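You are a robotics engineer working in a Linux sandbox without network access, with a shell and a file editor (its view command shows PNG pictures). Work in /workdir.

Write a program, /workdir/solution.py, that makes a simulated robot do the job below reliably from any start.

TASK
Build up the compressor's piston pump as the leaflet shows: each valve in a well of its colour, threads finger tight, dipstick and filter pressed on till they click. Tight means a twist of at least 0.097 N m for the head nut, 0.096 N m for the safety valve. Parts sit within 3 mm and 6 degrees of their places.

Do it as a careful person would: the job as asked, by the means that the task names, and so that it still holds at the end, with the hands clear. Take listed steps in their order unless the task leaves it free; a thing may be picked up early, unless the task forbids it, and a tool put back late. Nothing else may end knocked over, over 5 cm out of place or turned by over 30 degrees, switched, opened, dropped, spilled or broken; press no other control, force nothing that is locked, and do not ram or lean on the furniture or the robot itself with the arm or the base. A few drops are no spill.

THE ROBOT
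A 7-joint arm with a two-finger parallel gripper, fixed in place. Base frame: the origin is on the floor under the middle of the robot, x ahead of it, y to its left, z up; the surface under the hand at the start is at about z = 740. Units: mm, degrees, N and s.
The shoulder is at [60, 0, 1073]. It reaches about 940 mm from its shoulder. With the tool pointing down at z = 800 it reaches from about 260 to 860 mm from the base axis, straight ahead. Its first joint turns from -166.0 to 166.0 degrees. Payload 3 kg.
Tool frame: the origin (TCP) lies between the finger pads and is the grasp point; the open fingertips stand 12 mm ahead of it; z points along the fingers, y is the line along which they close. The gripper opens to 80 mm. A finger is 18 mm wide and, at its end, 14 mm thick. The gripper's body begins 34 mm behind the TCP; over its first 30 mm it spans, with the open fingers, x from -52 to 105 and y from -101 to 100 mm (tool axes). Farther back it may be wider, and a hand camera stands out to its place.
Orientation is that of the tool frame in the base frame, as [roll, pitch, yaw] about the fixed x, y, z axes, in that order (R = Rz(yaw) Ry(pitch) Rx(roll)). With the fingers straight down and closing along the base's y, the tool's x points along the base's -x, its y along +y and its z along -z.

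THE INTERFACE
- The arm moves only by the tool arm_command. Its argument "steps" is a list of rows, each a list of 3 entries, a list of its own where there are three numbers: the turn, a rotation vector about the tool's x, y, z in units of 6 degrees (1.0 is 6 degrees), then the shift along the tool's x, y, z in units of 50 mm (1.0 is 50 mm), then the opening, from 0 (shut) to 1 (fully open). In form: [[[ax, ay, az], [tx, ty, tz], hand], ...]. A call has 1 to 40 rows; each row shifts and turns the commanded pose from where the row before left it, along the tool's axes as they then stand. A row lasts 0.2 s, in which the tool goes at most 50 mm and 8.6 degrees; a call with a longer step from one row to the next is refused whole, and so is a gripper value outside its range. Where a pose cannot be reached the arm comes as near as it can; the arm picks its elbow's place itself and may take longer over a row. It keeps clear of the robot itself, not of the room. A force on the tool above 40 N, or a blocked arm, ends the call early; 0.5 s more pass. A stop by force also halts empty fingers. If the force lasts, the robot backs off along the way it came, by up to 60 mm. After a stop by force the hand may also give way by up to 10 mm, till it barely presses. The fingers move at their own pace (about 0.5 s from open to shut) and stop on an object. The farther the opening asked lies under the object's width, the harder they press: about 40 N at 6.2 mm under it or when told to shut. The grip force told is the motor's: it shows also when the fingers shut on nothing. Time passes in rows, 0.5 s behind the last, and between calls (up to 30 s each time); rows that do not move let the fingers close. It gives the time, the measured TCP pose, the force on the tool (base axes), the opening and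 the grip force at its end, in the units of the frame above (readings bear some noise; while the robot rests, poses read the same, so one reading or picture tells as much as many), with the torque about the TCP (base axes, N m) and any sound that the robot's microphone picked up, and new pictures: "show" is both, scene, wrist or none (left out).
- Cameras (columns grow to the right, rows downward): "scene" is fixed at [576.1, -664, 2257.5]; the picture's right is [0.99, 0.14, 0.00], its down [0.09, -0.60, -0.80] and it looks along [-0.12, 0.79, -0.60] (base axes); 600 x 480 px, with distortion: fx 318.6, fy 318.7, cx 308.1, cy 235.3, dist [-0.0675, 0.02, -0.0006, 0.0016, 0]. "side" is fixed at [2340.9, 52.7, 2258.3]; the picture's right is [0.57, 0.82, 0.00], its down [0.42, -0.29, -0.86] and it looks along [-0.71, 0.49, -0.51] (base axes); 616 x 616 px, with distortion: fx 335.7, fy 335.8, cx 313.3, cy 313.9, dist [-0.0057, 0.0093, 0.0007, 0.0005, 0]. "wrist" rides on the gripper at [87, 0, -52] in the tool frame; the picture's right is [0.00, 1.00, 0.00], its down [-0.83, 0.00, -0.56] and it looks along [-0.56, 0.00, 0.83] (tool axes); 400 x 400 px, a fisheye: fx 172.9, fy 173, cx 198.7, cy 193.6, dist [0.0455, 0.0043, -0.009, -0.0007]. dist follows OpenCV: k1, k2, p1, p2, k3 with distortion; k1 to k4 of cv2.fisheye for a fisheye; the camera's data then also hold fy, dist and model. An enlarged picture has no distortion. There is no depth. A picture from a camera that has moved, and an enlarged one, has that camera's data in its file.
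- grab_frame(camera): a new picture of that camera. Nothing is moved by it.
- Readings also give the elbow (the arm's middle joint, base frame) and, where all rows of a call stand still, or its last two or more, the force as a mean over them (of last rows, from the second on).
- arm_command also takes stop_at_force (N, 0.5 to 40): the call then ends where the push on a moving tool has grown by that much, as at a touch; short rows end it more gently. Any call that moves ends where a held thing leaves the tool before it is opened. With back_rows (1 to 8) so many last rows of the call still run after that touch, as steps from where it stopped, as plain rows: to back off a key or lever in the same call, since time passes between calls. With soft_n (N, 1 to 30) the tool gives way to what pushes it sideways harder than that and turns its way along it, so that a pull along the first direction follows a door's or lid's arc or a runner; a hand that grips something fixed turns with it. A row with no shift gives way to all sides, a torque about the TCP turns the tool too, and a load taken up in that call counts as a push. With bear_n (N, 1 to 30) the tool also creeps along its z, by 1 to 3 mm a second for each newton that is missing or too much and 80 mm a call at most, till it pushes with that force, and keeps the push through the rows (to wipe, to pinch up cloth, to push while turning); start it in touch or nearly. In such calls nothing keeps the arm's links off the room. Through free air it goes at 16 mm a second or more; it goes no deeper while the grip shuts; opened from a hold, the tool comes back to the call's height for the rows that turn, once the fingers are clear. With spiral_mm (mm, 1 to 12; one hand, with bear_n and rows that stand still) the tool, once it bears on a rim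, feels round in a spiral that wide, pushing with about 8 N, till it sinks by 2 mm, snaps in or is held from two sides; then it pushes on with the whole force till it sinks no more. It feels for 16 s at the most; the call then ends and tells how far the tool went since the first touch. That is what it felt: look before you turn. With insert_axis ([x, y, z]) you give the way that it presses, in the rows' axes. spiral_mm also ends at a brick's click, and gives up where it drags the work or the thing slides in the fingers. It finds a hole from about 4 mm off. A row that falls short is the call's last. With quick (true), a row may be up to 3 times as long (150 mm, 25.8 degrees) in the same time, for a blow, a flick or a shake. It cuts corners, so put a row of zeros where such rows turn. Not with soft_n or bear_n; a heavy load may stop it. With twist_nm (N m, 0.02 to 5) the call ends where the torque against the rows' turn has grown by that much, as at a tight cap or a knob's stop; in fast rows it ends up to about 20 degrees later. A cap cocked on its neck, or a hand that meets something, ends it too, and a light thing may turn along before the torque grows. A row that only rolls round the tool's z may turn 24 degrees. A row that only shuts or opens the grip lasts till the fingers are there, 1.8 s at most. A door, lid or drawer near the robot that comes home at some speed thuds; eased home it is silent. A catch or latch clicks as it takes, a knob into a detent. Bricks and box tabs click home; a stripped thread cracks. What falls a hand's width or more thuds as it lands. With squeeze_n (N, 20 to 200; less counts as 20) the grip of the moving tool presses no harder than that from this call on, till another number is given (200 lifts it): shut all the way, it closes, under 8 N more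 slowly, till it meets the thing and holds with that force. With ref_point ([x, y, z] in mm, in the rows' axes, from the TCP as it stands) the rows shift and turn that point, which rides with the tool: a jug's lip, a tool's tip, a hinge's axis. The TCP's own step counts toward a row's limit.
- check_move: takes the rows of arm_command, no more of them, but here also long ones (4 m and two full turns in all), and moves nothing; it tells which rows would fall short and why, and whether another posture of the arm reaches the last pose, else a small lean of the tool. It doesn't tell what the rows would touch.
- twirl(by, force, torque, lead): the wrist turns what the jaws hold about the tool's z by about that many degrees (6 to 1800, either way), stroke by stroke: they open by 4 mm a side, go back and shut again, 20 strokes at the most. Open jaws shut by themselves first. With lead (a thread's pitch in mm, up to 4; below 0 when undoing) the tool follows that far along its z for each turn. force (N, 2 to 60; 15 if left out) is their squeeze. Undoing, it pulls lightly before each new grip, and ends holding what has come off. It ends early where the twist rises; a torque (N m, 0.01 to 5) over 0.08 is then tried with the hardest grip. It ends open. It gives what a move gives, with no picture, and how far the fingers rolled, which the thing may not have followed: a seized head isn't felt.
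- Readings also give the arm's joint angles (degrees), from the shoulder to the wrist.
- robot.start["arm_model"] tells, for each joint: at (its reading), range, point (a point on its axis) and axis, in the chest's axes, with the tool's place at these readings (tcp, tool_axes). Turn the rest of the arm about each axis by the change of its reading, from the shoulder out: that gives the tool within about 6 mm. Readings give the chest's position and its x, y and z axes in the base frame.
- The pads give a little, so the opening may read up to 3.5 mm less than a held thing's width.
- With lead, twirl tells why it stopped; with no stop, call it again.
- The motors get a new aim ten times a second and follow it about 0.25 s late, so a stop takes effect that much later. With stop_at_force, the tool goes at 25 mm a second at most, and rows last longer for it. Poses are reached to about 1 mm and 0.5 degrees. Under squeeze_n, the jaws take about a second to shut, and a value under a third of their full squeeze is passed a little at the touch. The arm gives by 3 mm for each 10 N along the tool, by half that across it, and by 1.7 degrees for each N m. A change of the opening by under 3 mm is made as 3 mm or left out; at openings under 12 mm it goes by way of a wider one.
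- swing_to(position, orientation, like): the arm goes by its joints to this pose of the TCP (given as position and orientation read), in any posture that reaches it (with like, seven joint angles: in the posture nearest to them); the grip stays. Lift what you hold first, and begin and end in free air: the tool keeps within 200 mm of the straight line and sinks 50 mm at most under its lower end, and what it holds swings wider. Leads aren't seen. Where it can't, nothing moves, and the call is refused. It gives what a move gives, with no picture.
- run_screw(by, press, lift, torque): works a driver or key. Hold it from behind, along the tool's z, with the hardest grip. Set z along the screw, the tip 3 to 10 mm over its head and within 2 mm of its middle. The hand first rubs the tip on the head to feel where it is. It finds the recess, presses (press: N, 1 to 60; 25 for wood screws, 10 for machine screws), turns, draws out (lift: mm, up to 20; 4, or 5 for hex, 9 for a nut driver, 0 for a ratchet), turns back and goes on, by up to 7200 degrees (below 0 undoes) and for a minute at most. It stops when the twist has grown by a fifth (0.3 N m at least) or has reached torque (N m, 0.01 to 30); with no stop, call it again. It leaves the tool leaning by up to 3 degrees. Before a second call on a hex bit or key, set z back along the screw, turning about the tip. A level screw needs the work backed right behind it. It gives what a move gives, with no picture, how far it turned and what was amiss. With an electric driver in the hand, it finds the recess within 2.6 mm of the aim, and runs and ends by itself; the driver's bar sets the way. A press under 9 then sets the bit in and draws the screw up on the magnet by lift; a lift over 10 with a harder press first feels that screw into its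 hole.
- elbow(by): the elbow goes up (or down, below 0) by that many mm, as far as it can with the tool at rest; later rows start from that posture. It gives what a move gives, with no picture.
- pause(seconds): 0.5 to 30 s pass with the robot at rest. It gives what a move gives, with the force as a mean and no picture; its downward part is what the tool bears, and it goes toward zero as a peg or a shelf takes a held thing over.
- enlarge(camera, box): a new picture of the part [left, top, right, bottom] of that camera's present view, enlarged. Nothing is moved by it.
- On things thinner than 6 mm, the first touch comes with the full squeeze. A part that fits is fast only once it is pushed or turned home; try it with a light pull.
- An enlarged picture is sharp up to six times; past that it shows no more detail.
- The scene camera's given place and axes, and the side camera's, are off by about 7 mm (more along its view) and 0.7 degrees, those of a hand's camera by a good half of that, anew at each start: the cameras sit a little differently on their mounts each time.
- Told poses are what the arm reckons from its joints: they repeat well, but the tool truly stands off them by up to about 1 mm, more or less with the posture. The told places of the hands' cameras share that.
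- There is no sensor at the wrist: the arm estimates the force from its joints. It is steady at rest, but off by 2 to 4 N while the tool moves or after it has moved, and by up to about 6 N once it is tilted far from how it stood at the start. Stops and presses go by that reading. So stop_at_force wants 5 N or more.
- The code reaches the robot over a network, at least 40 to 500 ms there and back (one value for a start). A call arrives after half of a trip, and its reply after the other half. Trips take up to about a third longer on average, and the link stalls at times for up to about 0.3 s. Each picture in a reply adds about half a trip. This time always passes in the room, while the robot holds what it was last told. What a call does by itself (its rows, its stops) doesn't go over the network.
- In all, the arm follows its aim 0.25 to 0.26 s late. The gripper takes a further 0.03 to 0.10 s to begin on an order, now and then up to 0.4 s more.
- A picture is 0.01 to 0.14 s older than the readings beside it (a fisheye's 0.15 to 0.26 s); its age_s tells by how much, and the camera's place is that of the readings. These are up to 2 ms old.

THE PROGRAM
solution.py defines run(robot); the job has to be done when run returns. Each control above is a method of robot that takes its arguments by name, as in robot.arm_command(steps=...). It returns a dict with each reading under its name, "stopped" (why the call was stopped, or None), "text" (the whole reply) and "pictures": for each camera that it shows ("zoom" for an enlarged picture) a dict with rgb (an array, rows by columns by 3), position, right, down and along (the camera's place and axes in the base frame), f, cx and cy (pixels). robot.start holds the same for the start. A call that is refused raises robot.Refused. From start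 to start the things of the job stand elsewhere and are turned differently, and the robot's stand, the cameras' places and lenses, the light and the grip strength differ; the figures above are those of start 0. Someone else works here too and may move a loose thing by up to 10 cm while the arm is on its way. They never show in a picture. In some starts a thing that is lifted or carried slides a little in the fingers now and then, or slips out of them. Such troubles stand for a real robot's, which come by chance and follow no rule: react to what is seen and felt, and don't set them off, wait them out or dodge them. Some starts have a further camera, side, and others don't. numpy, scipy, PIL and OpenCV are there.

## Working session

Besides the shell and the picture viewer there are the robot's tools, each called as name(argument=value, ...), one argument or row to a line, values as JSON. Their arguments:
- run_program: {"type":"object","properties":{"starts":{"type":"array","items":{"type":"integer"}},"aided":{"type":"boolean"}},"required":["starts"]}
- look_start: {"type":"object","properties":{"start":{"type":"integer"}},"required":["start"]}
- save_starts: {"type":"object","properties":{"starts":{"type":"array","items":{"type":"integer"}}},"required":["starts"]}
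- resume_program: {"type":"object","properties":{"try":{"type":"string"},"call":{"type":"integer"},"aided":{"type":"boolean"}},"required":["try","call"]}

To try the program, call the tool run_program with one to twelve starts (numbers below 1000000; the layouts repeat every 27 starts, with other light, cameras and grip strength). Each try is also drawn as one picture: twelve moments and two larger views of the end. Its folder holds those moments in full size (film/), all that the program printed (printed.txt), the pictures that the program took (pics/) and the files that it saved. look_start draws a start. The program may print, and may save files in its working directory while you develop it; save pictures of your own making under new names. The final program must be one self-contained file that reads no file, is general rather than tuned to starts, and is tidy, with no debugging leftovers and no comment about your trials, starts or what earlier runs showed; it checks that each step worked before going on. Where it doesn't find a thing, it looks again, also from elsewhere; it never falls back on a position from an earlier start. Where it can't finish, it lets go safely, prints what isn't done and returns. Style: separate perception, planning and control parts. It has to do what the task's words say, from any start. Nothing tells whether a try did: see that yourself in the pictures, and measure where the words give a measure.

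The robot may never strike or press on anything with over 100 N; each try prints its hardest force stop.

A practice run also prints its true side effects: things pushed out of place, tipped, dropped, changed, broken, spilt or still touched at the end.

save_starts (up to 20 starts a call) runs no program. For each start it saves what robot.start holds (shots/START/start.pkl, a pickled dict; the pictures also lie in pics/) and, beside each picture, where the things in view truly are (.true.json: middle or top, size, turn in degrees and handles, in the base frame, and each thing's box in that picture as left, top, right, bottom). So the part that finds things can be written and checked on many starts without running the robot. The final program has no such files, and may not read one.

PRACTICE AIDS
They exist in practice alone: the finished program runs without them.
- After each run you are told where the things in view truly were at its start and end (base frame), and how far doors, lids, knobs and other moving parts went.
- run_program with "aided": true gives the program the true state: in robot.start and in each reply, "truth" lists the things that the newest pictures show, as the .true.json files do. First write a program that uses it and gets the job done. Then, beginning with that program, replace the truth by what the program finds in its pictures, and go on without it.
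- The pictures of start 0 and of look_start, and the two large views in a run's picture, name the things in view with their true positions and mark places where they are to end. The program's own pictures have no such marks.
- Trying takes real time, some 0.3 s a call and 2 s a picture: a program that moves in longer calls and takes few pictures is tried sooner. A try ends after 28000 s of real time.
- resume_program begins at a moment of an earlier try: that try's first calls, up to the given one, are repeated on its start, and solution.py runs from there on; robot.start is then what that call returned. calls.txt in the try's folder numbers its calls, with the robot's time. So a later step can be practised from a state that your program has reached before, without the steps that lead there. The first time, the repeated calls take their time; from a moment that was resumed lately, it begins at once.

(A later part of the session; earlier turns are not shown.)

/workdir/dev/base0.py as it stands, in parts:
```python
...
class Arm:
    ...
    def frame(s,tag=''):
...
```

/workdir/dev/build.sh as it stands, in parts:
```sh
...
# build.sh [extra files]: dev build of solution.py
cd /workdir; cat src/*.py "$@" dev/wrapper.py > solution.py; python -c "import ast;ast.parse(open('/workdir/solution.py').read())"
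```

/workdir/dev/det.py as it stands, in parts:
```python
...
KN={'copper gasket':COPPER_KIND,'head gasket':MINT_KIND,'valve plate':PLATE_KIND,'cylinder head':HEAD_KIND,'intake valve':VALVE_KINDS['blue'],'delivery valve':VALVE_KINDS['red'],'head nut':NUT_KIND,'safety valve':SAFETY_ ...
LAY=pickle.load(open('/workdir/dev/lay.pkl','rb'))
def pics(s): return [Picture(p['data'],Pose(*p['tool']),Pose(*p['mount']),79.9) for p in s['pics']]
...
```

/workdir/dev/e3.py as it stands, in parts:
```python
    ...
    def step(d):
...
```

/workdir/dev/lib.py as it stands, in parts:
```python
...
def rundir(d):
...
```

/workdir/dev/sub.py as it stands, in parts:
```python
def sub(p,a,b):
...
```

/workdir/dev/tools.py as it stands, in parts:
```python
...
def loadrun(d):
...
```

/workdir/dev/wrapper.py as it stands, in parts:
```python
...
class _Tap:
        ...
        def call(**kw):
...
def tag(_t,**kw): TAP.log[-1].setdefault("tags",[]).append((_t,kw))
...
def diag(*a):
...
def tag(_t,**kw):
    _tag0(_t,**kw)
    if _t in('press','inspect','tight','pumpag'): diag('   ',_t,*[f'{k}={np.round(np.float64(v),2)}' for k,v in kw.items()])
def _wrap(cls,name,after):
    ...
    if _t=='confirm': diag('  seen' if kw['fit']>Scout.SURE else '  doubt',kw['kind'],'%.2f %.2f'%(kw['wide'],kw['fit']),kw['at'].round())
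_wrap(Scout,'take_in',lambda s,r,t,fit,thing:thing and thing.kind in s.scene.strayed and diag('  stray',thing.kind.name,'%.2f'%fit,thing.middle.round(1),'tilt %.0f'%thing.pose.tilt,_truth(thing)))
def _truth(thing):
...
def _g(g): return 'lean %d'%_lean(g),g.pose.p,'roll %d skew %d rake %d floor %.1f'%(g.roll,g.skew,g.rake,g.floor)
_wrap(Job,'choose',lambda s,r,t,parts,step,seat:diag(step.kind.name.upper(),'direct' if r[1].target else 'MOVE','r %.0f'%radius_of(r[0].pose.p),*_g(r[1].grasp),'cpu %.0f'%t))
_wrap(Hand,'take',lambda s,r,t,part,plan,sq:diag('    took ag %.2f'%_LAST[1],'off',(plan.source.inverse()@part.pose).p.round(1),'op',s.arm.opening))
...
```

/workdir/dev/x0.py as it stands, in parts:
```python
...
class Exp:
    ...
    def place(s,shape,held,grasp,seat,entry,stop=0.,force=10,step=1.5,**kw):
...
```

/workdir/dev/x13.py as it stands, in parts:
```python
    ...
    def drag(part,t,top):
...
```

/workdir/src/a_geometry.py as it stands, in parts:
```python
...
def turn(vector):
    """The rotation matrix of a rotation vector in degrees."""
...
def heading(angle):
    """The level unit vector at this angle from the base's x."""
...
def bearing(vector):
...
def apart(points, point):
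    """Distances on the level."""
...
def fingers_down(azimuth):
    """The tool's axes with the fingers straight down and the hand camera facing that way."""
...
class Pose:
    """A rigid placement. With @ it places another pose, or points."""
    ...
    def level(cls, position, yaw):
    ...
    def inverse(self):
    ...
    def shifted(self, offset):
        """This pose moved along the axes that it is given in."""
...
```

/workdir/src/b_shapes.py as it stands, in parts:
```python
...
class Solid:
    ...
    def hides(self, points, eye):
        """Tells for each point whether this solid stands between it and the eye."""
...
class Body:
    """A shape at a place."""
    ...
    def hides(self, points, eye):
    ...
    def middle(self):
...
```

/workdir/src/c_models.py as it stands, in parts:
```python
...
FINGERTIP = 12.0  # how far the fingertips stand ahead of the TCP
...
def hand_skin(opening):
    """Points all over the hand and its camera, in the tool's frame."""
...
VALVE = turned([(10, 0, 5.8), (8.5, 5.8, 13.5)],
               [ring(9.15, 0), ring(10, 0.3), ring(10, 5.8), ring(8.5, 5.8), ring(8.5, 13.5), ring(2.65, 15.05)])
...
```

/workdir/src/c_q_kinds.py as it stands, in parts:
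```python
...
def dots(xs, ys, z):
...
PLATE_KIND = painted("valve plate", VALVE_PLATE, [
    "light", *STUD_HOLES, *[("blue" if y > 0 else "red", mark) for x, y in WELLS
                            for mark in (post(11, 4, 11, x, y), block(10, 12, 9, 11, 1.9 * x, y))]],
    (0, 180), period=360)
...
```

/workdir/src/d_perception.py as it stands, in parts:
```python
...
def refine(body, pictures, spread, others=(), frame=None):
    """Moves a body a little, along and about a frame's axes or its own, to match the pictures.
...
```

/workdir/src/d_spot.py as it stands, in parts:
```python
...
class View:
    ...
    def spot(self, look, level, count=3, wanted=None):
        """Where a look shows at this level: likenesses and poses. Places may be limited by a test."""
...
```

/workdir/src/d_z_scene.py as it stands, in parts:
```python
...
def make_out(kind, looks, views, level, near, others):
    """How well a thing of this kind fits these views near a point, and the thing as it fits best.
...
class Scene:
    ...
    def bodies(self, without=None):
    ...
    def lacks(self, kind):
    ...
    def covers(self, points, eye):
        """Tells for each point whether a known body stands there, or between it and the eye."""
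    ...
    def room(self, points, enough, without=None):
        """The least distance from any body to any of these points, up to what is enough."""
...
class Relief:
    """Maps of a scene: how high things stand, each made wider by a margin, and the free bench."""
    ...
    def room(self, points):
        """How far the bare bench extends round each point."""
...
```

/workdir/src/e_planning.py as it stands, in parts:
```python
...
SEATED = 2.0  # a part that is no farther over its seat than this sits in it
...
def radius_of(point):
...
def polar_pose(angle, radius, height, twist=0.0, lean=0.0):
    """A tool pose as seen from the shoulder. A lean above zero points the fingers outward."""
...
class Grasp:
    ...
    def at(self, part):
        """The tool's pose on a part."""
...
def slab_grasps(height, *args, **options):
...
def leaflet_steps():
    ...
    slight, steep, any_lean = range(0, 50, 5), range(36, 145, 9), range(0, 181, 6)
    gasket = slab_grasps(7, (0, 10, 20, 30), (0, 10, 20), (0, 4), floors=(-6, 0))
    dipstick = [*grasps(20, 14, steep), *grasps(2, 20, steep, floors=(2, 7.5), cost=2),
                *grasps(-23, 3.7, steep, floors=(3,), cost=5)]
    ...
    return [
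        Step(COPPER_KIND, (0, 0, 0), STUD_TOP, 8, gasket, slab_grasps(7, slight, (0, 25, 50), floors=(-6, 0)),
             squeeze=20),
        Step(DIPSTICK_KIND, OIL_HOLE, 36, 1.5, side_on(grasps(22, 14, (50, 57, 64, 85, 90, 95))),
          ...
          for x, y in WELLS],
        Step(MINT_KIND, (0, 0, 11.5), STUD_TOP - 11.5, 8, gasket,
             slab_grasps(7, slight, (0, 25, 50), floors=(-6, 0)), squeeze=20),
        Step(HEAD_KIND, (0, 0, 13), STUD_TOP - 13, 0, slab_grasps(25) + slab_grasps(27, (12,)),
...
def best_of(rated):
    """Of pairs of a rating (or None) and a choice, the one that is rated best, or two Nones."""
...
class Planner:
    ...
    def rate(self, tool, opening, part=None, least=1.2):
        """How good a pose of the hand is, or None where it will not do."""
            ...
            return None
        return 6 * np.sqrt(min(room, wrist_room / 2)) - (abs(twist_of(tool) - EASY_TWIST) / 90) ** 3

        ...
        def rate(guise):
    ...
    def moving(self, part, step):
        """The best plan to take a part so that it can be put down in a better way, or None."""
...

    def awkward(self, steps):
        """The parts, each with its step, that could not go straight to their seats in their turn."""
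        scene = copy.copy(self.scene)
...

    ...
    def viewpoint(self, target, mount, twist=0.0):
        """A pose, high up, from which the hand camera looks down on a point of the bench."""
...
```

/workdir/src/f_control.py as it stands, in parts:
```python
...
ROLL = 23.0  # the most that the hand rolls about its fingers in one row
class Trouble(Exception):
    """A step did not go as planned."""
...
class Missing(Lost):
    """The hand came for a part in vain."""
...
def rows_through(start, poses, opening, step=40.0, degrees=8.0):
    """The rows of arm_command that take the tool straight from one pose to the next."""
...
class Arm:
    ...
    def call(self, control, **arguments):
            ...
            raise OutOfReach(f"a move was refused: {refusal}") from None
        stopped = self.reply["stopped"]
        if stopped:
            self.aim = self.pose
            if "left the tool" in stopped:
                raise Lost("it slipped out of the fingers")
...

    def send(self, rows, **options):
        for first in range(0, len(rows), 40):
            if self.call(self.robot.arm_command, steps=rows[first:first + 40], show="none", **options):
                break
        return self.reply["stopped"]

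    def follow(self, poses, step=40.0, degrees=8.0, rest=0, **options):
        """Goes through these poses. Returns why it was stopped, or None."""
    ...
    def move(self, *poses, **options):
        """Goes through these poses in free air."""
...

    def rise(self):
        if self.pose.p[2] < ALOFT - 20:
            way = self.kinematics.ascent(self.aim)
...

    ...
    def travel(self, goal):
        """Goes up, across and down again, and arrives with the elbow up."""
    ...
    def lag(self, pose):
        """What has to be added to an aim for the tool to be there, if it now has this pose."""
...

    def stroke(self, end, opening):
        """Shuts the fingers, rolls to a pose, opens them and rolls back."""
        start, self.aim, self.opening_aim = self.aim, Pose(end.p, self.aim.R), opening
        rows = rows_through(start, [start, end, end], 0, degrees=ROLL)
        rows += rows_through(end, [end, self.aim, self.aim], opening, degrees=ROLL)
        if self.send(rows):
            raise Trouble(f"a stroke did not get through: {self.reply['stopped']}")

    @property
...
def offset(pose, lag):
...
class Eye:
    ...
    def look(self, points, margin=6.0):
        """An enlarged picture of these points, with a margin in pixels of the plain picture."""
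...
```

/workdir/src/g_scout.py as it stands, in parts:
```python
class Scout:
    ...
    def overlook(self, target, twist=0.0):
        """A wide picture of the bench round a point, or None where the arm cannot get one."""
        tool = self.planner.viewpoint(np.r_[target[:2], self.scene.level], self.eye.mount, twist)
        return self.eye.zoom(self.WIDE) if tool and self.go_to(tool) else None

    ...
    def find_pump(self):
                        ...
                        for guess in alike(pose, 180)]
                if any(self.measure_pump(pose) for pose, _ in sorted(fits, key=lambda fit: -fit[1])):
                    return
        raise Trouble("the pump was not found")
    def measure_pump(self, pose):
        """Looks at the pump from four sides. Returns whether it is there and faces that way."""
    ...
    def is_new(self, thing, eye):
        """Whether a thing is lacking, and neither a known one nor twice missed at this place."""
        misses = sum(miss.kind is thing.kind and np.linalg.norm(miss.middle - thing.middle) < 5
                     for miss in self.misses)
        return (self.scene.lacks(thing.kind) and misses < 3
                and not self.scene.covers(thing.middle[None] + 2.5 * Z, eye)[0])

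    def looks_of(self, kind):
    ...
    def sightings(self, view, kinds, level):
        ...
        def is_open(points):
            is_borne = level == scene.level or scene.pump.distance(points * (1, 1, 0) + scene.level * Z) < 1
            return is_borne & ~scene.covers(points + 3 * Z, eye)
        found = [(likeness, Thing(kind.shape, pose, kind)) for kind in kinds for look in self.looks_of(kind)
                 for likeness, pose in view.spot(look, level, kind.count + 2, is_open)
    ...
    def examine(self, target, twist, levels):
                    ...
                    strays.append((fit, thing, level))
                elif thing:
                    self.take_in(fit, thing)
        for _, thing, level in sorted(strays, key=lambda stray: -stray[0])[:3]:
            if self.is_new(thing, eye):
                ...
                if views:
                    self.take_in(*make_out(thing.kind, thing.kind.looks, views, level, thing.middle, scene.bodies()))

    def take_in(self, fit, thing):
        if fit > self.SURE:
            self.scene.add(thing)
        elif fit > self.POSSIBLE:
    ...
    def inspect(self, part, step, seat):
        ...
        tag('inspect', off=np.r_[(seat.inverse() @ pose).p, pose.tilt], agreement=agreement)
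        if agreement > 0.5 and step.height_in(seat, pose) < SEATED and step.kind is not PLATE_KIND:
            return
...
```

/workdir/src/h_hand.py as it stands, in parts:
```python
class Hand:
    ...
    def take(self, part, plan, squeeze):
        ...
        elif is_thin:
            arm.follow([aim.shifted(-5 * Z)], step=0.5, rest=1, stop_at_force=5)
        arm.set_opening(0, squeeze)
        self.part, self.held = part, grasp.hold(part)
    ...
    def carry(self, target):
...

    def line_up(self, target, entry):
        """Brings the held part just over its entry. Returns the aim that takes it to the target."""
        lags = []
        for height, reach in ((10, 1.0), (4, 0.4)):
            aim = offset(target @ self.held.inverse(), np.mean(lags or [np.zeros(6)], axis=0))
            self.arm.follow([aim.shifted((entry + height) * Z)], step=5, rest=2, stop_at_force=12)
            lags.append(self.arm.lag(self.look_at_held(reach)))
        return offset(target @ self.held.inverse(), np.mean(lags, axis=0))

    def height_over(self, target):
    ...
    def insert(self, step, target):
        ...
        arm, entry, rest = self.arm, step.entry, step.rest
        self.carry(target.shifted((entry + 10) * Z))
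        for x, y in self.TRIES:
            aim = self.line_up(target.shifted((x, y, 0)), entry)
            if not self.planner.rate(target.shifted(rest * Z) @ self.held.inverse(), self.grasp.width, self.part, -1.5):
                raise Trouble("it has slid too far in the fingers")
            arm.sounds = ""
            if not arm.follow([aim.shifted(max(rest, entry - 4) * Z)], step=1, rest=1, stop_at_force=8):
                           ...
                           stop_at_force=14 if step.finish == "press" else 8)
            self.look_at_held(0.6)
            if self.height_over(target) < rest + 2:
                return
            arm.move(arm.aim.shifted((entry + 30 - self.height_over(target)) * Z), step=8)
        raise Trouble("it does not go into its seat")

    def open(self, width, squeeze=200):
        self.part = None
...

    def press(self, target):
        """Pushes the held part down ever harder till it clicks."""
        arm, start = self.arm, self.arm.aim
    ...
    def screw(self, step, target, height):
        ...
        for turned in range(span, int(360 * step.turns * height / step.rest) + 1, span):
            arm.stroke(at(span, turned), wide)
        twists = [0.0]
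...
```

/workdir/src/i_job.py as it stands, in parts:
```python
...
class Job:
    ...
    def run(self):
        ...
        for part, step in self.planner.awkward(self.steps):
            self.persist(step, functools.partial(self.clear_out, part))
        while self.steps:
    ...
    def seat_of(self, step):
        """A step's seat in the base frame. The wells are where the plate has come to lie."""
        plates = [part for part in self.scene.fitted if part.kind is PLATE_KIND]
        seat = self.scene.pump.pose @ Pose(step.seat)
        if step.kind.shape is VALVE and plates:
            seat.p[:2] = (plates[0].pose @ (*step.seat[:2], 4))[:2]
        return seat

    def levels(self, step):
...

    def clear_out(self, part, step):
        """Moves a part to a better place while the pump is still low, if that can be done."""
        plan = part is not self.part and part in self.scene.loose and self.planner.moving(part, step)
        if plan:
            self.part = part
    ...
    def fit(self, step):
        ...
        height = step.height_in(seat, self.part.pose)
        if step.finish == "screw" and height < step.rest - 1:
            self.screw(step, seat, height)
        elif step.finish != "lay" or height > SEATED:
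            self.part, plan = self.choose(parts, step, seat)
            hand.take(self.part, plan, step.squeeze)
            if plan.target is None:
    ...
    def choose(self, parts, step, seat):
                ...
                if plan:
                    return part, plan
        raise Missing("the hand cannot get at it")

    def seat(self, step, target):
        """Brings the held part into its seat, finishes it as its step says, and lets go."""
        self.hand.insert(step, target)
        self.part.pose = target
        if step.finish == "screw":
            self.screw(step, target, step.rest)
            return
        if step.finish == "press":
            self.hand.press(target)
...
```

```bash
cd /workdir && python - <<'EOF'
import sys; sys.path.insert(0,'dev')
from lib import *
for s in range(6):
    log=loadrun(rundir(f'039.{s}')); T=[e['real'] for e in log if 'real' in e]; print(s,len(T),(T[-1]-T[0])/60)
EOF
grep -v "  held" runs/039_start4/diag.txt | grep -v "seen\|doubt" | cut -c1-200| tail -n +62 | head -50; echo; grep -B12 -A14 "slid too far" runs/039_start2/diag.txt | cut -c1-200
```

```text
0 832 27.319110588232675
1 362 10.659491316477459
2 1050 41.27426361640294
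3 1141 38.85662393569946
4 807 28.43043682575226
5 694 21.638675769170124
[363 565s]   stray valve plate 0.11 [156.7 439.7 744.8] tilt 180 ('true', [443.0, 419.0, 748.0], 6)
[370 581s]   stray valve plate 0.75 [444.  418.4 748.1] tilt 6 ('true', [443.0, 419.0, 748.0], 6)
[370 581s] searched; lacks [] cpu 7
[370 581s] moving valve plate r 568 None cpu 31
[370 581s]    !! choose Missing('the hand cannot get at it')
[370 581s]    lost at [444. 418. 748.] pump frame [  18.  -90. -104.]
[375 616s]   stray valve plate 0.12 [475.4 127.6 744.8] tilt 180 ('true', [443.0, 419.0, 748.0], 6)
[383 632s]   stray valve plate 0.75 [443.8 418.4 748.5] tilt 6 ('true', [443.0, 419.0, 748.0], 6)
[383 632s] searched; lacks [] cpu 7
[383 632s] moving valve plate r 568 None cpu 32
[383 632s]    !! choose Missing('the hand cannot get at it')
[383 632s]    lost at [444. 418. 749.] pump frame [  18.  -91. -103.]
[388 667s]   stray valve plate 0.12 [476.2 120.6 744.8] tilt 180 ('true', [443.0, 419.0, 748.0], 6)
[389 667s]   stray valve plate 0.15 [198.9 400.3 744.8] tilt 180 ('true', [443.0, 419.0, 748.0], 6)
[396 683s]   stray valve plate 0.74 [443.9 418.4 748.6] tilt 6 ('true', [443.0, 419.0, 748.0], 6)
[396 683s] searched; lacks [] cpu 6
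[396 683s] moving valve plate r 568 None cpu 31
[396 683s]    !! choose Missing('the hand cannot get at it')
[396 683s]    lost at [444. 418. 749.] pump frame [  18.  -91. -103.]
[400 718s]   stray valve plate 0.11 [476.5 126.3 744.8] tilt 180 ('true', [443.0, 419.0, 748.0], 6)
[408 734s]   stray valve plate 0.07 [154.  385.1 745.3] tilt 170 ('true', [443.0, 419.0, 748.0], 6)
[412 742s]   stray valve plate 0.11 [460.3 140.1 744.8] tilt 180 ('true', [443.0, 419.0, 748.0], 6)
[413 742s]   stray valve plate 0.14 [198.5 399.8 744.8] tilt 180 ('true', [443.0, 419.0, 748.0], 6)
[417 748s]   stray valve plate 0.14 [494.  458.7 861.3] tilt 180 ('true', [443.0, 419.0, 748.0], 6)
[420 748s]   stray valve plate 0.15 [466.6 465.1 905.6] tilt 180 ('true', [443.0, 419.0, 748.0], 6)
[427 764s]   stray valve plate 0.16 [511.2 456.1 842.7] tilt 9 ('true', [443.0, 419.0, 748.0], 6)
[435 778s]   stray valve plate 0.46 [494.8 494.6 848.4] tilt 180 ('true', [443.0, 419.0, 748.0], 6)
[435 778s] searched; lacks [] cpu 19
[435 778s] moving valve plate r 659 lean 162 [0. 0. 8.] roll 0 skew 0 rake 0 floor 4.0 cpu 12
[435 778s] VALVE PLATE MOVE r 659 lean 162 [0. 0. 8.] roll 0 skew 0 rake 0 floor 4.0 cpu 12
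[443 805s]    !! take Trouble('the arm did not get through: it fell short')
[443 805s]     way None cpu 1.0
[444 806s]    !! carry Trouble('the arm did not get up')
[444 806s]     way None cpu 0.8
[445 808s]    !! carry Trouble('the arm did not get up')
[445 808s]     way None cpu 0.8
[446 810s]    !! carry Lost('it slipped out of the fingers')
[447 812s]    lost at [494. 494. 952.] pump frame [ -0.  -2. 100.]
[460 829s]   stray valve plate 0.55 [495.5 495.1 848.9] tilt 180 ('true', [443.0, 419.0, 748.0], 6)
[460 829s] searched; lacks [] cpu 5
[460 829s] moving valve plate r 659 lean 162 [0. 0. 8.] roll 0 skew 0 rake 0 floor 4.0 cpu 12
[460 829s] VALVE PLATE MOVE r 659 lean 162 [0. 0. 8.] roll 0 skew 0 rake 0 floor 4.0 cpu 12
[469 858s]     took ag 0.85 off [-0.3 -0.1  0. ] op 55.9
[469 858s]     way None cpu 0.9
[470 860s]    !! carry Trouble('the arm did not get up')
[470 860s]     way None cpu 0.9
[473 869s]     carried; q [73.9, 29.5, 3.6, 145.8, -133.0, 88.1, -4.9]
[477 877s]     set down [316. 448. 803.] tilt 72
[477 877s]    lost at [320. 450. 804.] pump frame [ -92. -156.  -48.]
[484 884s]   stray valve plate 0.04 [  5.3 318.3 744.8] tilt 180 ('true', [443.0, 419.0, 748.0], 6)

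[308 489s]     carried; q [47.6, 26.6, 3.4, 102.9, -2.9, 50.8, -28.1]
[310 492s]       held [-1.4  0.1  1.5  0.2 -0.9 -0.4] 0.87 lag [-1.2 -1.   0. ] F [ 2.  1. -0.] 
[312 494s]       held [-1.5  0.1  1.6  0.1 -0.7 -0.7] 0.87 lag [-1.2 -1.1 -0.8] F [ 0. -0.  0.] 
[314 497s]       held [-0.6  0.   1.4  0.  -2.5 -0.2] 0.90 lag [-0.2 -0.4 -0.1] F [0. 1. 0.] stopped in r
[317 502s]       held [-1.1  0.   1.7  0.3 -2.2 -1.1] 0.88 lag [-0.3 -0.4  0.1] F [1. 1. 1.] 
[319 504s]       held [-1.3  0.   1.7  0.3 -2.  -0.6] 0.87 lag [-0.6 -0.6  0.1] F [-1.  0.  1.] 
[321 507s]       held [-0.5 -0.1  1.5  0.  -3.6 -1.2] 0.92 lag [ 0.4 -0.3 -0.2] F [0. 1. 1.] stopped in r
[324 512s]       held [-0.9  0.   1.7  0.3 -3.3 -1. ] 0.89 lag [ 0.5 -0.7 -0.6] F [0. 2. 2.] 
[326 513s]       held [-0.8 -0.1  1.7 -0.1 -3.3 -0.6] 0.91 lag [ 0.3  0.1 -0.8] F [0. 1. 2.] 
[328 517s]       held [-0.4 -0.2  1.5 -0.2 -3.6 -0.1] 0.90 lag [ 0.2 -0.7 -0.2] F [-2. -1.  1.] stopped in r
[331 521s]       held [-0.9  0.   1.8  0.2 -3.2  0.4] 0.89 lag [-0.1 -1.  -0.5] F [ 0.  0. -1.] 
[333 523s]       held [-0.8 -0.1  1.7 -0.1 -3.1  0.1] 0.89 lag [ 0.  -1.3 -0.3] F [ 0.  1. -1.] 
[333 523s]    !! insert Trouble('it has slid too far in the fingers')
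[333 523s]     way (28, [144, 160, 144, 144, 54, 35, 35, 35, 35, 35]) cpu 0.6
[334 532s]     carried; q [28.1, 36.4, 2.2, 114.1, -7.6, 31.3, -53.3]
[338 538s]     set down [575. 298. 740.] tilt 0
[338 538s] RED VALVE direct r 595 lean 0 [ 0.   0.  19.5] roll 0 skew 0 rake 0 floor 1.5 cpu 1
[347 552s]       held [-1.5 -0.1  2.  -0.1 -0.7  0.3] 0.92 lag [ 1.2 -0.3  0.6] F [ 1. -0. -0.] 
[347 552s]     took ag 0.92 off [ 2.6 -0.3 -0. ] op 15.7
[347 552s]     way (34, [31, 35, 35, 35, 35, 35, 74, 131, 189, 189, 189, 189]) cpu 0.5
[348 561s]     carried; q [47.8, 26.8, 3.1, 102.7, -1.7, 51.3, -28.8]
[350 564s]       held [-1.8  0.   2.1  0.3 -0.4 -0.5] 0.88 lag [ 0.1 -0.   0.3] F [0. 1. 1.] 
[352 566s]       held [-1.8 -0.   2.1  0.1 -0.3  0.1] 0.87 lag [ 0.3 -0.3 -0.1] F [1. 1. 1.] 
[354 569s]       held [-1.3 -0.   1.9  0.3 -0.9 -0.6] 0.88 lag [ 0.2 -0.4 -0. ] F [1. 1. 1.] stopped in r
[357 574s]       held [-1.6  0.   2.   0.4 -0.6 -1.4] 0.88 lag [ 0.  -0.2  0. ] F [4. 1. 1.] 
[359 576s]       held [-1.5  0.1  2.   0.6 -0.5 -1.1] 0.89 lag [ 0.3 -0.2 -0.2] F [2. 0. 0.] 
[362 580s]       held [-1.6  0.2  2.   0.9 -0.7 -1.5] 0.90 lag [ 0.6  0.1 -1. ] F [-0.  0.  3.] 
```

```bash
cd /workdir && grep -v "  held" runs/039_start5/diag.txt | grep -v "seen\|doubt" | cut -c1-200| head -120 | grep -A14 "!!" | head -90
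```

```text
[200 321s]    !! carry Lost('it slipped out of the fingers')
[201 323s]    lost at [452. 617. 773.] pump frame [-317.  156.  -79.]
[215 349s]   stray valve plate 0.73 [426.  650.6 745.8] tilt 0 ('true', [426.0, 651.0, 745.0], 0)
[215 349s] searched; lacks [] cpu 6
[215 349s] VALVE PLATE direct r 747 lean 0 [ 0.  0. 14.] roll 0 skew 0 rake 0 floor 1.5 cpu 0
[224 368s]     took ag 0.91 off [-0.1  0.1  0. ] op 56.0
[224 368s]     way (38, [26, 33, 33, 33, 33, 72, 89, 141, 192, 192, 192, 192, 192]) cpu 0.5
[225 378s]     carried; q [37.7, 15.2, -8.8, 120.3, 2.9, 44.9, -107.7]
[232 389s]     in at [-0.6  0.5  0.4  0.2 -0.1 -0. ]
[235 393s]     inspect off=[ 0.19  0.44 -0.3   0.03] agreement=0.74
[244 409s]     inspect off=[0.08 0.6  0.07 0.27] agreement=0.82
[244 409s] BLUE VALVE direct r 499 lean 0 [ 0.   0.  19.5] roll 0 skew 0 rake 0 floor 1.5 cpu 1
[253 427s]     took ag 0.92 off [ 2.  -0.1  0. ] op 15.6
[253 427s]     way (28, [31, 36, 36, 55, 113, 170, 190, 190, 190, 189]) cpu 0.6
[254 434s]     carried; q [24.7, 18.4, 3.4, 115.9, -1.6, 46.2, -58.4]
--
[274 469s]    !! carry Lost('it slipped out of the fingers')
[275 470s]    lost at [515. 126. 782.] pump frame [  75. -146.  -70.]
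[290 495s]   stray blue valve 0.69 [534.5  93.5 748.9] tilt 1 ('true', [535.0, 94.0, 747.0], 0)
[290 495s] searched; lacks [] cpu 6
[290 495s] BLUE VALVE direct r 484 lean 0 [ 0.   0.  19.5] roll 0 skew 0 rake 0 floor 1.5 cpu 0
[299 513s]     took ag 0.86 off [-0.7 -0.1  0. ] op 15.2
[299 513s]     way (26, [33, 38, 76, 132, 189, 189, 189, 189, 189]) cpu 0.5
[300 520s]     carried; q [19.6, 17.1, 12.0, 118.5, -3.9, 44.4, -42.2]
[307 529s]     in at [ 0.4  0.3  0.4  0.9 -0.6 -1. ]
[310 534s]     inspect off=[-0.48  0.43 -0.41  0.67] agreement=0.97
[310 534s] RED VALVE direct r 595 lean 0 [ 0.   0.  19.5] roll 0 skew 0 rake 0 floor 1.5 cpu 0
[319 549s]     took ag 0.82 off [1.1 0.1 0. ] op 15.6
[319 549s]     way (29, [32, 37, 37, 37, 75, 132, 189, 189, 189, 189]) cpu 0.5
[320 557s]     carried; q [13.9, 15.1, 13.3, 121.5, -5.3, 44.0, -50.8]
[327 566s]     in at [ 0.8 -0.6 -0.2 -1.  -0.6 -1.3]
--
[416 734s]    !! screw Trouble('the arm did not get through: it fell short')
[416 734s]    !! fit Lost('the arm did not get through: it fell short')
[416 734s]    lost at [592. 229. 896.] pump frame [ 56. -19.  44.]
[429 757s]   stray head nut 0.67 [591.7 229.4 904.5] tilt 1 ('true', [592.0, 230.0, 903.0], 0)
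[429 757s] searched; lacks [] cpu 3
[429 757s] HEAD NUT direct r 579 lean 0 [ 0.   0.  13.5] roll 0 skew 0 rake 0 floor 1.5 cpu 0
[438 772s]     took ag 0.82 off [ 0.4  0.2 -0. ] op 12.0
[438 772s]     way (15, [177, 197, 197, 197, 197]) cpu 0.5
[439 774s]    !! carry Lost('it slipped out of the fingers')
[440 776s]    lost at [592. 230. 945.] pump frame [ 56. -18.  92.]
[453 796s]   stray head nut 0.67 [591.8 229.4 904.3] tilt 0 ('true', [592.0, 230.0, 903.0], 0)
[453 796s] searched; lacks [] cpu 4
[453 796s] HEAD NUT direct r 579 lean 0 [ 0.   0.  13.5] roll 0 skew 0 rake 0 floor 1.5 cpu 0
[462 811s]     took ag 0.81 off [0.3 0.  0. ] op 12.0
[462 811s]     way (16, [177, 196, 196, 196, 196, 196]) cpu 0.6
[463 813s]    !! carry Lost('it slipped out of the fingers')
[464 815s]    lost at [592. 229. 944.] pump frame [ 56. -19.  92.]
[477 835s]   stray head nut 0.69 [591.8 229.6 904.4] tilt 0 ('true', [592.0, 230.0, 903.0], 0)
[477 835s] searched; lacks [] cpu 4
[477 835s] HEAD NUT direct r 579 lean 0 [ 0.   0.  13.5] roll 0 skew 0 rake 0 floor 1.5 cpu 0
[486 850s]     took ag 0.80 off [-0.3  0.1 -0. ] op 12.0
[486 850s]     way (15, [177, 197, 197, 197, 197]) cpu 0.4
[487 853s]    !! carry Lost('it slipped out of the fingers')
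[488 854s]    lost at [592. 229. 945.] pump frame [ 56. -19.  93.]
[501 874s]   stray head nut 0.69 [591.7 229.4 904.3] tilt 0 ('true', [592.0, 230.0, 903.0], 0)
[501 874s] searched; lacks [] cpu 4
[501 874s] HEAD NUT direct r 579 lean 0 [ 0.   0.  13.5] roll 0 skew 0 rake 0 floor 1.5 cpu 0
```

```bash
cd /workdir && cat > dev/ins.py <<'EOF'
"ins.py RUN: tries per insertion"
import sys,glob,re,collections
C=collections.defaultdict(list)
for r in sys.argv[1:]:
  for f in sorted(glob.glob(f'/workdir/runs/{r}_start*/diag.txt')):
    kind=None;n=None
    for l in open(f):
        m=re.search(r'\] ([A-Z ]+) direct',l)
        if m: kind=m.group(1); n=None
        if 'carried;' in l: n=0
        if '  held' in l and n is not None: n+=1
        if ('in at' in l or '!! insert' in l) and n is not None:
            C[kind].append(f"{(n+2)//3}"+('' if 'in at' in l else 'x')); n=None
for k,v in C.items(): print(k,' '.join(v))
EOF
python dev/ins.py 039; grep -h "inspect" runs/039_start[0235]/diag.txt | cut -c1-100 | head -60
```

```text
COPPER GASKET 1 1 1 1 1
DIPSTICK 1 1 1 1 1
VALVE PLATE 1 1 1 1
BLUE VALVE 1 1 1 4 1 1 1 1
RED VALVE 1 1 6 4x 2 1 1 1 1
HEAD GASKET 1 1 1 1
CYLINDER HEAD 1 1 1 1
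HEAD NUT 1 1 1 1 1 1 1 1 1 1 1 1 1 6x 6x 6x 6x 6x 6x 6x 6x 6x 6x 1 1 6x 6x 6x 6x 6x 6x 6x 6x 6x 6x 1
[137 186s]     inspect off=[-1.06 -0.28 -0.46  0.28] agreement=0.95
[165 236s]     inspect off=[-1.45 -1.09 -0.23  0.45] agreement=0.76
[185 274s]     inspect off=[ 0.09 -0.18 -0.16  0.31] agreement=0.77
[194 288s]     inspect off=[ 0.87 -0.05  0.66  0.82] agreement=0.82
[214 323s]     inspect off=[-0.31  0.59 -0.8   0.21] agreement=0.97
[234 356s]     inspect off=[-0.52  0.51 -0.05  0.58] agreement=0.97
[273 427s]     inspect off=[ 0.   -0.21  0.15  0.94] agreement=0.96
[317 506s]     inspect off=[-0.25  0.58 -0.21  0.63] agreement=0.96
[337 541s]     inspect off=[ 0.07  0.09 -0.56  0.16] agreement=0.93
[357 577s]     inspect off=[ 0.35 -0.   -0.1   0.47] agreement=0.83
[121 171s]     inspect off=[-0.35  0.21 -0.02  0.23] agreement=0.94
[152 220s]     inspect off=[-0.92 -0.27  1.06  0.52] agreement=0.7
[172 260s]     inspect off=[-0.14  0.31  0.1   0.07] agreement=0.72
[181 274s]     inspect off=[0.24 0.49 0.32 0.36] agreement=0.79
[201 313s]     inspect off=[-0.36 -0.29 -0.98  0.57] agreement=0.94
[243 383s]     inspect off=[-0.97 -0.95 -0.06  0.59] agreement=0.95
[298 465s]     inspect off=[-0.06 -0.45  0.19  0.49] agreement=0.98
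[365 584s]     inspect off=[-0.3  -0.16  0.09  0.28] agreement=0.96
[385 620s]     inspect off=[ 0.02 -0.02  0.07  0.21] agreement=0.91
[405 659s]     inspect off=[ 0.21  0.02 -0.06  0.4 ] agreement=0.73
[191 242s]     inspect off=[-0.07 -0.32 -0.21  0.16] agreement=0.94
[219 298s]     inspect off=[-0.94 -0.52  0.42  0.72] agreement=0.71
[239 341s]     inspect off=[ 0.13 -0.07 -0.06  0.11] agreement=0.72
[248 355s]     inspect off=[0.6  0.01 0.33 0.25] agreement=0.83
[268 396s]     inspect off=[-0.29  0.45  0.17  0.37] agreement=0.97
[288 432s]     inspect off=[0.14 0.32 0.14 0.5 ] agreement=0.96
[309 472s]     inspect off=[-0.38  0.45  0.33  0.44] agreement=0.97
[329 509s]     inspect off=[-0.26  0.02 -0.12  0.65] agreement=0.97
[349 546s]     inspect off=[-0.13  0.14 -0.04  0.5 ] agreement=0.95
[369 583s]     inspect off=[-0.73 -0.13 -0.19  0.13] agreement=0.81
[161 248s]     inspect off=[-0.22 -0.63 -0.27  0.32] agreement=0.93
[190 301s]     inspect off=[-0.57  0.85 -0.1   0.48] agreement=0.72
[235 393s]     inspect off=[ 0.19  0.44 -0.3   0.03] agreement=0.74
[244 409s]     inspect off=[0.08 0.6  0.07 0.27] agreement=0.82
[264 448s]     inspect off=[-0.12  0.38 -0.32  0.3 ] agreement=0.96
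[310 534s]     inspect off=[-0.48  0.43 -0.41  0.67] agreement=0.97
[330 570s]     inspect off=[ 0.04  0.24 -0.11  0.21] agreement=0.96
[350 604s]     inspect off=[ 0.09 -0.08 -0.11  0.2 ] agreement=0.97
[370 644s]     inspect off=[-0.02  0.05 -0.27  0.29] agreement=0.91
[390 682s]     inspect off=[ 0.29 -0.49 -0.33  0.12] agreement=0.84
```

```bash
cd /workdir && python - <<'EOF'
import sys; sys.path.insert(0,'dev')
from lib import *
for s in range(6):
    log=loadrun(rundir(f'039.{s}'))
    for n,e in enumerate(log[:120]):
        F=[f for f in e.get('fits',[]) if f[0]==['PUMP']]
        if F: print(s,n,[(f[2][0].round().tolist(),round(float(f[3]),2)) for f in F])
import glob,re
for s in range(6):
    log=loadrun(rundir(f'039.{s}'))
    for n,e in enumerate(log):
        t=e.get('reply',{}).get('text','')
        for l in t.split('\n'):
            if 'out of reach' in l and 'joint 7' not in l: print(s,n,len(e['args'].get('steps',[])),l[:250])
print(log[0]['reply']['arm_model']['range'])
EOF
```

```text
0 5 [([423.0, 426.0, 852.0], 0.97), ([423.0, 426.0, 852.0], 0.79)]
0 19 [([423.0, 425.0, 855.0], 0.42)]
1 5 [([495.0, 353.0, 852.0], 1.0), ([495.0, 353.0, 852.0], 0.81)]
1 19 [([495.0, 354.0, 854.0], 0.64)]
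2 5 [([495.0, 496.0, 853.0], 0.93), ([496.0, 495.0, 854.0], 0.78)]
2 19 [([495.0, 496.0, 852.0], 0.89)]
3 5 [([511.0, -216.0, 850.0], 0.05), ([532.0, -219.0, 851.0], 0.02)]
3 19 [([513.0, -217.0, 845.0], 0.07)]
3 33 [([530.0, -218.0, 846.0], 0.06)]
3 38 [([425.0, 423.0, 854.0], 0.98), ([424.0, 422.0, 854.0], 0.82)]
3 52 [([426.0, 423.0, 853.0], 0.52)]
4 5 [([565.0, -26.0, 851.0], 0.17), ([564.0, -25.0, 852.0], 0.17)]
4 19 [([567.0, -26.0, 844.0], 0.08)]
4 33 [([564.0, -22.0, 844.0], 0.07)]
4 38 [([339.0, 171.0, 850.0], 0.07), ([350.0, 185.0, 850.0], 0.07)]
4 52 [([351.0, 182.0, 852.0], 0.06)]
4 66 [([340.0, 175.0, 854.0], 0.05)]
4 71 [([397.0, -371.0, 853.0], 0.12), ([397.0, -371.0, 851.0], 0.12)]
4 85 [([395.0, -375.0, 849.0], 0.03)]
4 99 [([394.0, -372.0, 855.0], 0.03)]
4 104 [([496.0, 495.0, 853.0], 0.96), ([496.0, 495.0, 853.0], 0.83)]
4 118 [([495.0, 495.0, 855.0], 0.48)]
5 5 [([432.0, -14.0, 853.0], 0.11), ([436.0, -17.0, 854.0], 0.15)]
5 19 [([433.0, -20.0, 852.0], 0.06)]
5 33 [([432.0, -18.0, 847.0], 0.05)]
5 38 [([437.0, -25.0, 854.0], 0.17), ([430.0, -32.0, 853.0], 0.09)]
5 52 [([437.0, -29.0, 851.0], 0.05)]
5 66 [([432.0, -35.0, 849.0], 0.08)]
5 71 [([566.0, 282.0, 853.0], 0.93), ([566.0, 282.0, 854.0], 0.77)]
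5 85 [([565.0, 282.0, 854.0], 0.59)]
5 415 16 out of reach, approached as far as the arm can: row 6 (row 6: joint 2, 7 at its end (1 is at the shoulder); short by 1.0 mm and 8.0 degrees)
[[-164.0, 164.0], [-99.0, 99.0], [-164.0, 164.0], [6.0, 174.0], [-164.0, 164.0], [-33.0, 179.0], [-209.0, 119.0]]
```

```bash
cd /workdir && cat dev/sub.py && cat > /tmp/ed1.py <<'EOF'
import sys; sys.path.insert(0,'/workdir/dev')
from sub import sub
# (a) strokes of more than half a turn
sub('src/f_control.py','''    def stroke(self, end, opening):
        """Shuts the fingers, rolls to a pose, opens them and rolls back."""
        start, self.aim, self.opening_aim = self.aim, Pose(end.p, self.aim.R), opening
        rows = rows_through(start, [start, end, end], 0, degrees=ROLL)
        rows += rows_through(end, [end, self.aim, self.aim], opening, degrees=ROLL)
        if self.send(rows):
            raise Trouble(f"a stroke did not get through: {self.reply['stopped']}")
''','''    def stroke(self, end, angle, opening):
        """Shuts the fingers, rolls by an angle to a pose, opens them and rolls back."""
        start, self.aim, self.opening_aim = self.aim, Pose(end.p, self.aim.R), opening
        halfway = end @ Pose.level((0, 0, 0), -angle / 2)
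        rows = rows_through(start, [start, halfway, end, end], 0, degrees=ROLL)
        rows += rows_through(end, [end, halfway, self.aim, self.aim], opening, degrees=ROLL)
        stopped = self.send(rows)
        if stopped:
            raise Trouble(f"a stroke did not get through: {stopped}")
''')
sub('src/h_hand.py','arm.stroke(at(span, turned), wide)','arm.stroke(at(span, turned), span, wide)')
# (b)
sub('src/f_control.py','''        stopped = self.reply["stopped"]
        if stopped:
            self.aim = self.pose
''','''        stopped = self.reply["stopped"] or ("it fell short" if "out of reach" in self.reply["text"] else None)
        if stopped:
            self.aim = self.pose
''')
sub('src/f_control.py','''        for first in range(0, len(rows), 40):
            if self.call(self.robot.arm_command, steps=rows[first:first + 40], show="none", **options):
                break
        return self.reply["stopped"]
''','''        for first in range(0, len(rows), 40):
            stopped = self.call(self.robot.arm_command, steps=rows[first:first + 40], show="none", **options)
            if stopped:
                return stopped
        return None
''')
sub('src/f_control.py','''    def rise(self):
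''','''    def bear(self, shift, force, **options):
        """Keeps up a downward push through a shift, or on the spot."""
        self.follow([self.aim.shifted(shift)], step=4, rest=4, bear_n=force,
                    insert_axis=(-self.aim.R[2]).tolist(), **options)
        self.aim = self.pose

    def rise(self):
''')
# rate: negative room
sub('src/e_planning.py','6 * np.sqrt(min(room, wrist_room / 2))','6 * np.sqrt(np.clip(room, 0.01, wrist_room / 2))')
# (c) gaskets on a flat top
sub('src/e_planning.py','''    gasket = slab_grasps(7, (0, 10, 20, 30), (0, 10, 20), (0, 4), floors=(-6, 0))
''','''    gasket = [*slab_grasps(7, (0, 10, 20, 30), (0, 10, 20), (0, 4), floors=(-6,)),
              *slab_grasps(0, (33,), (0, 8), floors=(0,), cost=4),
              *slab_grasps(0, (0, 20), (0, 8), floors=(0,), cost=16)]
    astray = gasket + slab_grasps(7, slight, (0, 25, 50), floors=(-6, 0), cost=16)
''')
sub('src/e_planning.py','''STUD_TOP, 8, gasket, slab_grasps(7, slight, (0, 25, 50), floors=(-6, 0)),
             squeeze=20),''','''STUD_TOP, 8, gasket, astray, squeeze=20),''')
sub('src/e_planning.py','''STUD_TOP - 11.5, 8, gasket,
             slab_grasps(7, slight, (0, 25, 50), floors=(-6, 0)), squeeze=20),''','''STUD_TOP - 11.5, 8, gasket, astray, squeeze=20),''')
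sub('src/h_hand.py','''            arm.follow([aim.shifted(-5 * Z)], step=0.5, rest=1, stop_at_force=5)
''','''            arm.follow([aim.shifted(-5 * Z)], step=0.5, rest=1, stop_at_force=6)
            arm.follow([arm.aim.shifted(-1.2 * Z)], rest=1)
''')
# (d)
sub('src/g_scout.py','''        tool = self.planner.viewpoint(np.r_[target[:2], self.scene.level], self.eye.mount, twist)
''','''        spot = polar_pose(bearing(target - SHOULDER), np.clip(radius_of(target), 400, 850), self.scene.level)
        tool = self.planner.viewpoint(spot.p, self.eye.mount, twist)
''')
sub('src/g_scout.py','''            return is_borne & ~scene.covers(points + 3 * Z, eye)
''','''            return is_borne & (apart(points, SHOULDER) < 1150) & ~scene.covers(points + 3 * Z, eye)
''')
# (h)
sub('src/g_scout.py','''                if any(self.measure_pump(pose) for pose, _ in sorted(fits, key=lambda fit: -fit[1])):
''','''                fits.sort(key=lambda fit: -fit[1])
                if any(self.measure_pump(pose) for pose, agreement in fits if agreement > 0.4):
''')
# (e) misses count against a fit; a thing is not under what bears it
sub('src/g_scout.py','''        """Whether a thing is lacking, and neither a known one nor twice missed at this place."""
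        misses = sum(miss.kind is thing.kind and np.linalg.norm(miss.middle - thing.middle) < 5
                     for miss in self.misses)
        return (self.scene.lacks(thing.kind) and misses < 3
                and not self.scene.covers(thing.middle[None] + 2.5 * Z, eye)[0])
''','''        """Whether a thing is lacking, and is not a known one seen again."""
        return self.scene.lacks(thing.kind) and not self.scene.covers(thing.middle[None] + 2.5 * Z, eye)[0]
''')
sub('src/g_scout.py','''                elif thing:
                    self.take_in(fit, thing)
''','''                else:
                    self.take_in(fit, thing, level)
''')
sub('src/g_scout.py','''                    self.take_in(*make_out(thing.kind, thing.kind.looks, views, level, thing.middle, scene.bodies()))

    def take_in(self, fit, thing):
        if fit > self.SURE:
''','''                    kind = thing.kind
                    self.take_in(*make_out(kind, kind.looks, views, level, thing.middle, scene.bodies()), level)

    def take_in(self, fit, thing, level):
        """Adds a thing that is borne at a level to the scene or to the doubts, as well as it fits."""
        if thing is None or thing.middle[2] < level - 4.5:
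            return
        fit -= 0.1 * sum(miss.kind is thing.kind and np.linalg.norm(miss.middle - thing.middle) < 5
                         for miss in self.misses)
        if fit > self.SURE:
''')
sub('dev/wrapper.py',"lambda s,r,t,fit,thing:thing","lambda s,r,t,fit,thing,level:thing")
# host measured beside the held part; spiral
sub('src/h_hand.py','''    def line_up(self, target, entry):
        """Brings the held part just over its entry. Returns the aim that takes it to the target."""
        lags = []
        for height, reach in ((10, 1.0), (4, 0.4)):
            aim = offset(target @ self.held.inverse(), np.mean(lags or [np.zeros(6)], axis=0))
            self.arm.follow([aim.shifted((entry + height) * Z)], step=5, rest=2, stop_at_force=12)
            lags.append(self.arm.lag(self.look_at_held(reach)))
        return offset(target @ self.held.inverse(), np.mean(lags, axis=0))
''','''    def look_at_host(self):
        """How far the pump's top layer shows to be off its known place, with the arm as it stands."""
        host = [self.scene.pump, *[part for part in self.scene.fitted if part.kind.period == 360]][-1]
        top = self.scene.pump.pose @ dots((-66, 66), (-28, 28), host.pose.p[2] - self.scene.pump.pose.p[2] + 20)
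        picture = self.eye.look(top, 4)
        others = [*self.scene.bodies(self.part), Body(self.part.shape, picture.tool @ self.held)]
        others.remove(host)
        pose, agreement = refine(host, [picture], (1, 1, 1, 0, 0, 0.5), others)
        tag('host', off=pose.p - host.pose.p, agreement=agreement)
        return (pose.p - host.pose.p) * (1, 1, 0) * (agreement > 0.6 and apart(pose.p, host.pose.p) < 2.5)

    def line_up(self, target, entry):
        """Brings the held part just over its entry. Returns the aim that takes it to the target."""
        lags = []
        for height, reach in ((10, 1.0), (4, 0.4)):
            aim = offset(target @ self.held.inverse(), np.mean(lags or [np.zeros(6)], axis=0))
            self.arm.follow([aim.shifted((entry + height) * Z)], step=5, rest=2, stop_at_force=12)
            lags.append(self.arm.lag(self.look_at_held(reach)))
        return offset(target @ self.held.inverse(), np.mean(lags, axis=0))
''')
sub('src/h_hand.py','''        self.carry(target.shifted((entry + 10) * Z))
        for x, y in self.TRIES:
            aim = self.line_up(target.shifted((x, y, 0)), entry)
''','''        self.carry(target.shifted((entry + 10) * Z))
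        if entry < 15:
            target = target.shifted(self.look_at_host())
        for x, y in self.TRIES:
            aim = self.line_up(target.shifted((x, y, 0)), entry)
''')
sub('src/h_hand.py','''            self.look_at_held(0.6)
            if self.height_over(target) < rest + 2:
                return
            arm.move(''','''            self.look_at_held(0.6)
            if self.height_over(target) > max(rest + 2, entry - 3):
                arm.bear(0 * Z, 8, spiral_mm=2)
                self.look_at_held(0.6)
            if self.height_over(target) < rest + 2 and apart((arm.pose @ self.held).p, target.p) < 2.5:
                return
            arm.move(''')
sub('src/h_hand.py','''    def press(self, target):
''','''    def drag(self, tool, shift):
        """Bears on a part with the fingers together, and draws it aside."""
        arm = self.arm
        arm.rise()
        self.open(2)
        arm.travel(tool.shifted(20 * Z))
        arm.follow([tool.shifted(-8 * Z)], step=2, rest=1, stop_at_force=6)
        arm.bear(shift, 12)
        arm.move(arm.aim.shifted(30 * Z), step=10)

    def press(self, target):
''')
sub('src/e_planning.py','''    def awkward(self, steps):
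''','''    def dragging(self, part):
        """Where the fingertips can bear on a part and the shift that draws it clear, or None."""
        scene, relief, skin = self.scene, Relief(self.scene, part), part.pose @ part.shape.skin(6)
        least, shifts = min(scene.room(skin, 1, part), 0) - 2, []
        for shift in (length * heading(angle) for angle in range(0, 360, 20) for length in (40, 80)):
            rooms = [scene.room(skin + share * shift, 70, part) for share in (0.2, 0.4, 0.7, 1)]
            end = part.middle + shift
            if min(rooms) > least and relief.room(end[None])[0] > 0:
                shifts.append((rooms[-1] - max(0, abs(radius_of(end) - 580) - 120) / 2, shift))
        tops = skin[~part.hides(skin + 0.5 * Z, part.middle + 5000 * Z)]
        tops = tops[np.argsort(apart(tops, part.middle))][::1 + len(tops) // 12]
        for _, shift in sorted(shifts, key=lambda pair: -pair[0])[:5]:
            rated = []
            for top, azimuth, lean in itertools.product(tops, range(0, 360, 30), (0, 20, 40)):
                tool = Pose(top, fingers_down(azimuth) @ turn(lean * Y)) @ Pose(-FINGERTIP * Z)
                while part.room(tool @ hand_skin(2), 1) < 0.5:
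                    tool = tool.shifted(2 * Z)
                rating = self.rate(tool, 2, part, 3)
                if rating and self.rate(tool.shifted(shift), 2, part, 3):
                    rated.append((rating - lean / 5 - apart(top, part.middle) / 4, tool))
            if rated:
                return best_of(rated)[1], shift
        return None

    def awkward(self, steps):
''')
# job
sub('src/i_job.py','''functools.partial(self.clear_out, part))''','''functools.partial(self.clear_out, part, part.middle))''')
sub('src/i_job.py','''    def clear_out(self, part, step):
        """Moves a part to a better place while the pump is still low, if that can be done."""
        plan = part is not self.part and part in self.scene.loose and self.planner.moving(part, step)
''','''    def clear_out(self, part, place, step):
        """Moves a part from its place to a better one while the pump is still low, if that can be done."""
        plan = part in self.scene.loose and apart(part.middle, place) < 10 and self.planner.moving(part, step)
''')
sub('src/i_job.py','''        """A step's seat in the base frame. The wells are where the plate has come to lie."""
        plates = [part for part in self.scene.fitted if part.kind is PLATE_KIND]
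        seat = self.scene.pump.pose @ Pose(step.seat)
        if step.kind.shape is VALVE and plates:
            seat.p[:2] = (plates[0].pose @ (*step.seat[:2], 4))[:2]
        return seat
''','''        return self.scene.pump.pose @ Pose(step.seat)
''')
sub('src/g_scout.py',' and step.kind is not PLATE_KIND:',':')
sub('src/i_job.py','''        if step.finish == "screw" and height < step.rest - 1:
            self.screw(step, seat, height)
        elif step.finish != "lay" or height > SEATED:
            self.part, plan = self.choose(parts, step, seat)
            hand.take(''','''        if step.finish == "screw" and height < step.rest + 2:
            self.screw(step, seat, min(height, step.rest))
        elif step.finish != "lay" or height > SEATED:
            self.part, plan = self.choose(parts, step, seat)
            if plan is None:
                self.draw_clear()
                return False
            hand.take(''')
sub('src/i_job.py','''                    return part, plan
        raise Missing("the hand cannot get at it")
''','''                    return part, plan
        return parts[0], None

    def draw_clear(self):
        way = self.planner.dragging(self.part)
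        if way is None:
            raise Missing("the hand cannot get at it")
        self.hand.drag(*way)
        self.part.pose = self.part.pose.shifted(0.7 * way[1])
        self.lose()
''')
sub('dev/wrapper.py',"_wrap(Job,'choose',lambda s,r,t,parts,step,seat:diag(","_wrap(Planner,'dragging',lambda s,r,t,part:diag('DRAG',r and (r[0].p-part.middle,180-r[0].tilt,r[1]),'cpu %.0f'%t))\n_wrap(Arm,'bear',lambda s,r,t,*a,**k:diag('    bear',a[1:],k,s.force,s.reply['stopped'],[l for l in s.reply['text'].split('\\n') if 'spiral' in l or 'touch' in l or 'sank' in l]))\n_wrap(Job,'choose',lambda s,r,t,parts,step,seat:r[1] and diag(")
sub('dev/wrapper.py',"('press','inspect','tight','pumpag')","('press','inspect','tight','pumpag','host')")
EOF
python /tmp/ed1.py && dev/build.sh && cat dev/det.py | head -20
```

```text
def sub(p,a,b):
    p='/workdir/'+p; s=open(p).read(); assert s.count(a)==1,(p,a,s.count(a)); open(p,'w').write(s.replace(a,b))
from lib import *
import time,collections
from multiprocessing import Pool
KN={'copper gasket':COPPER_KIND,'head gasket':MINT_KIND,'valve plate':PLATE_KIND,'cylinder head':HEAD_KIND,'intake valve':VALVE_KINDS['blue'],'delivery valve':VALVE_KINDS['red'],'head nut':NUT_KIND,'safety valve':SAFETY_KIND,'pump dipstick':DIPSTICK_KIND,'filter base':BASE_KIND,'pleated element':ELEMENT_KIND,'filter cover':COVER_KIND,'drilled block':BLOCK_KIND,'leaflet':LEAFLET_KIND,'pump':PUMP_KIND}
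LAY=pickle.load(open('/workdir/dev/lay.pkl','rb'))
def pics(s): return [Picture(p['data'],Pose(*p['tool']),Pose(*p['mount']),79.9) for p in s['pics']]
def one(s):
    P=pics(s); bench=bench_colour(P); V=[View(p,bench,740) for p in P]; pump=Body(PUMP,Pose(*s['pump'])); T=LAY[int(s['name'][4:])%27]+[dict(name='pump',centre=pump.pose.p,yaw=pump.pose.yaw)]
    out={}; tones=collections.defaultdict(list)
    for n in names:
        k=KN[n]; tt=[t for t in T if t['name']==n]; best=[0]*len(tt); err=[0]*len(tt); false=(0,'')
        for vi,v in enumerate(V):
          for look in k.looks[:2 if n=='leaflet' else 1]:
            def wanted(a):
                q=pump.pose.inverse()@a
                return np.ones(len(a),bool) if n=='pump' else ~pump.hides(a,v.picture.camera.p)&(pump.distance(a)>0)&(q[:,1]>-360)&(q[:,1]<(400 if n=='leaflet' else 300))
            for sc,po in v.spot(look,740,k.count+2,wanted):
                if n=='leaflet' and (abs(wrap(po.yaw-pump.pose.yaw))>15 or (pump.pose.inverse()@po.p)[1]<100): continue
                c=po@((0,96.5,0) if n=='leaflet' else (0,0,0)); d=[np.hypot(*(c-t['centre'])[:2]) for t in tt]
                if d and min(d)<(25 if n=='leaflet' else 9):
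```

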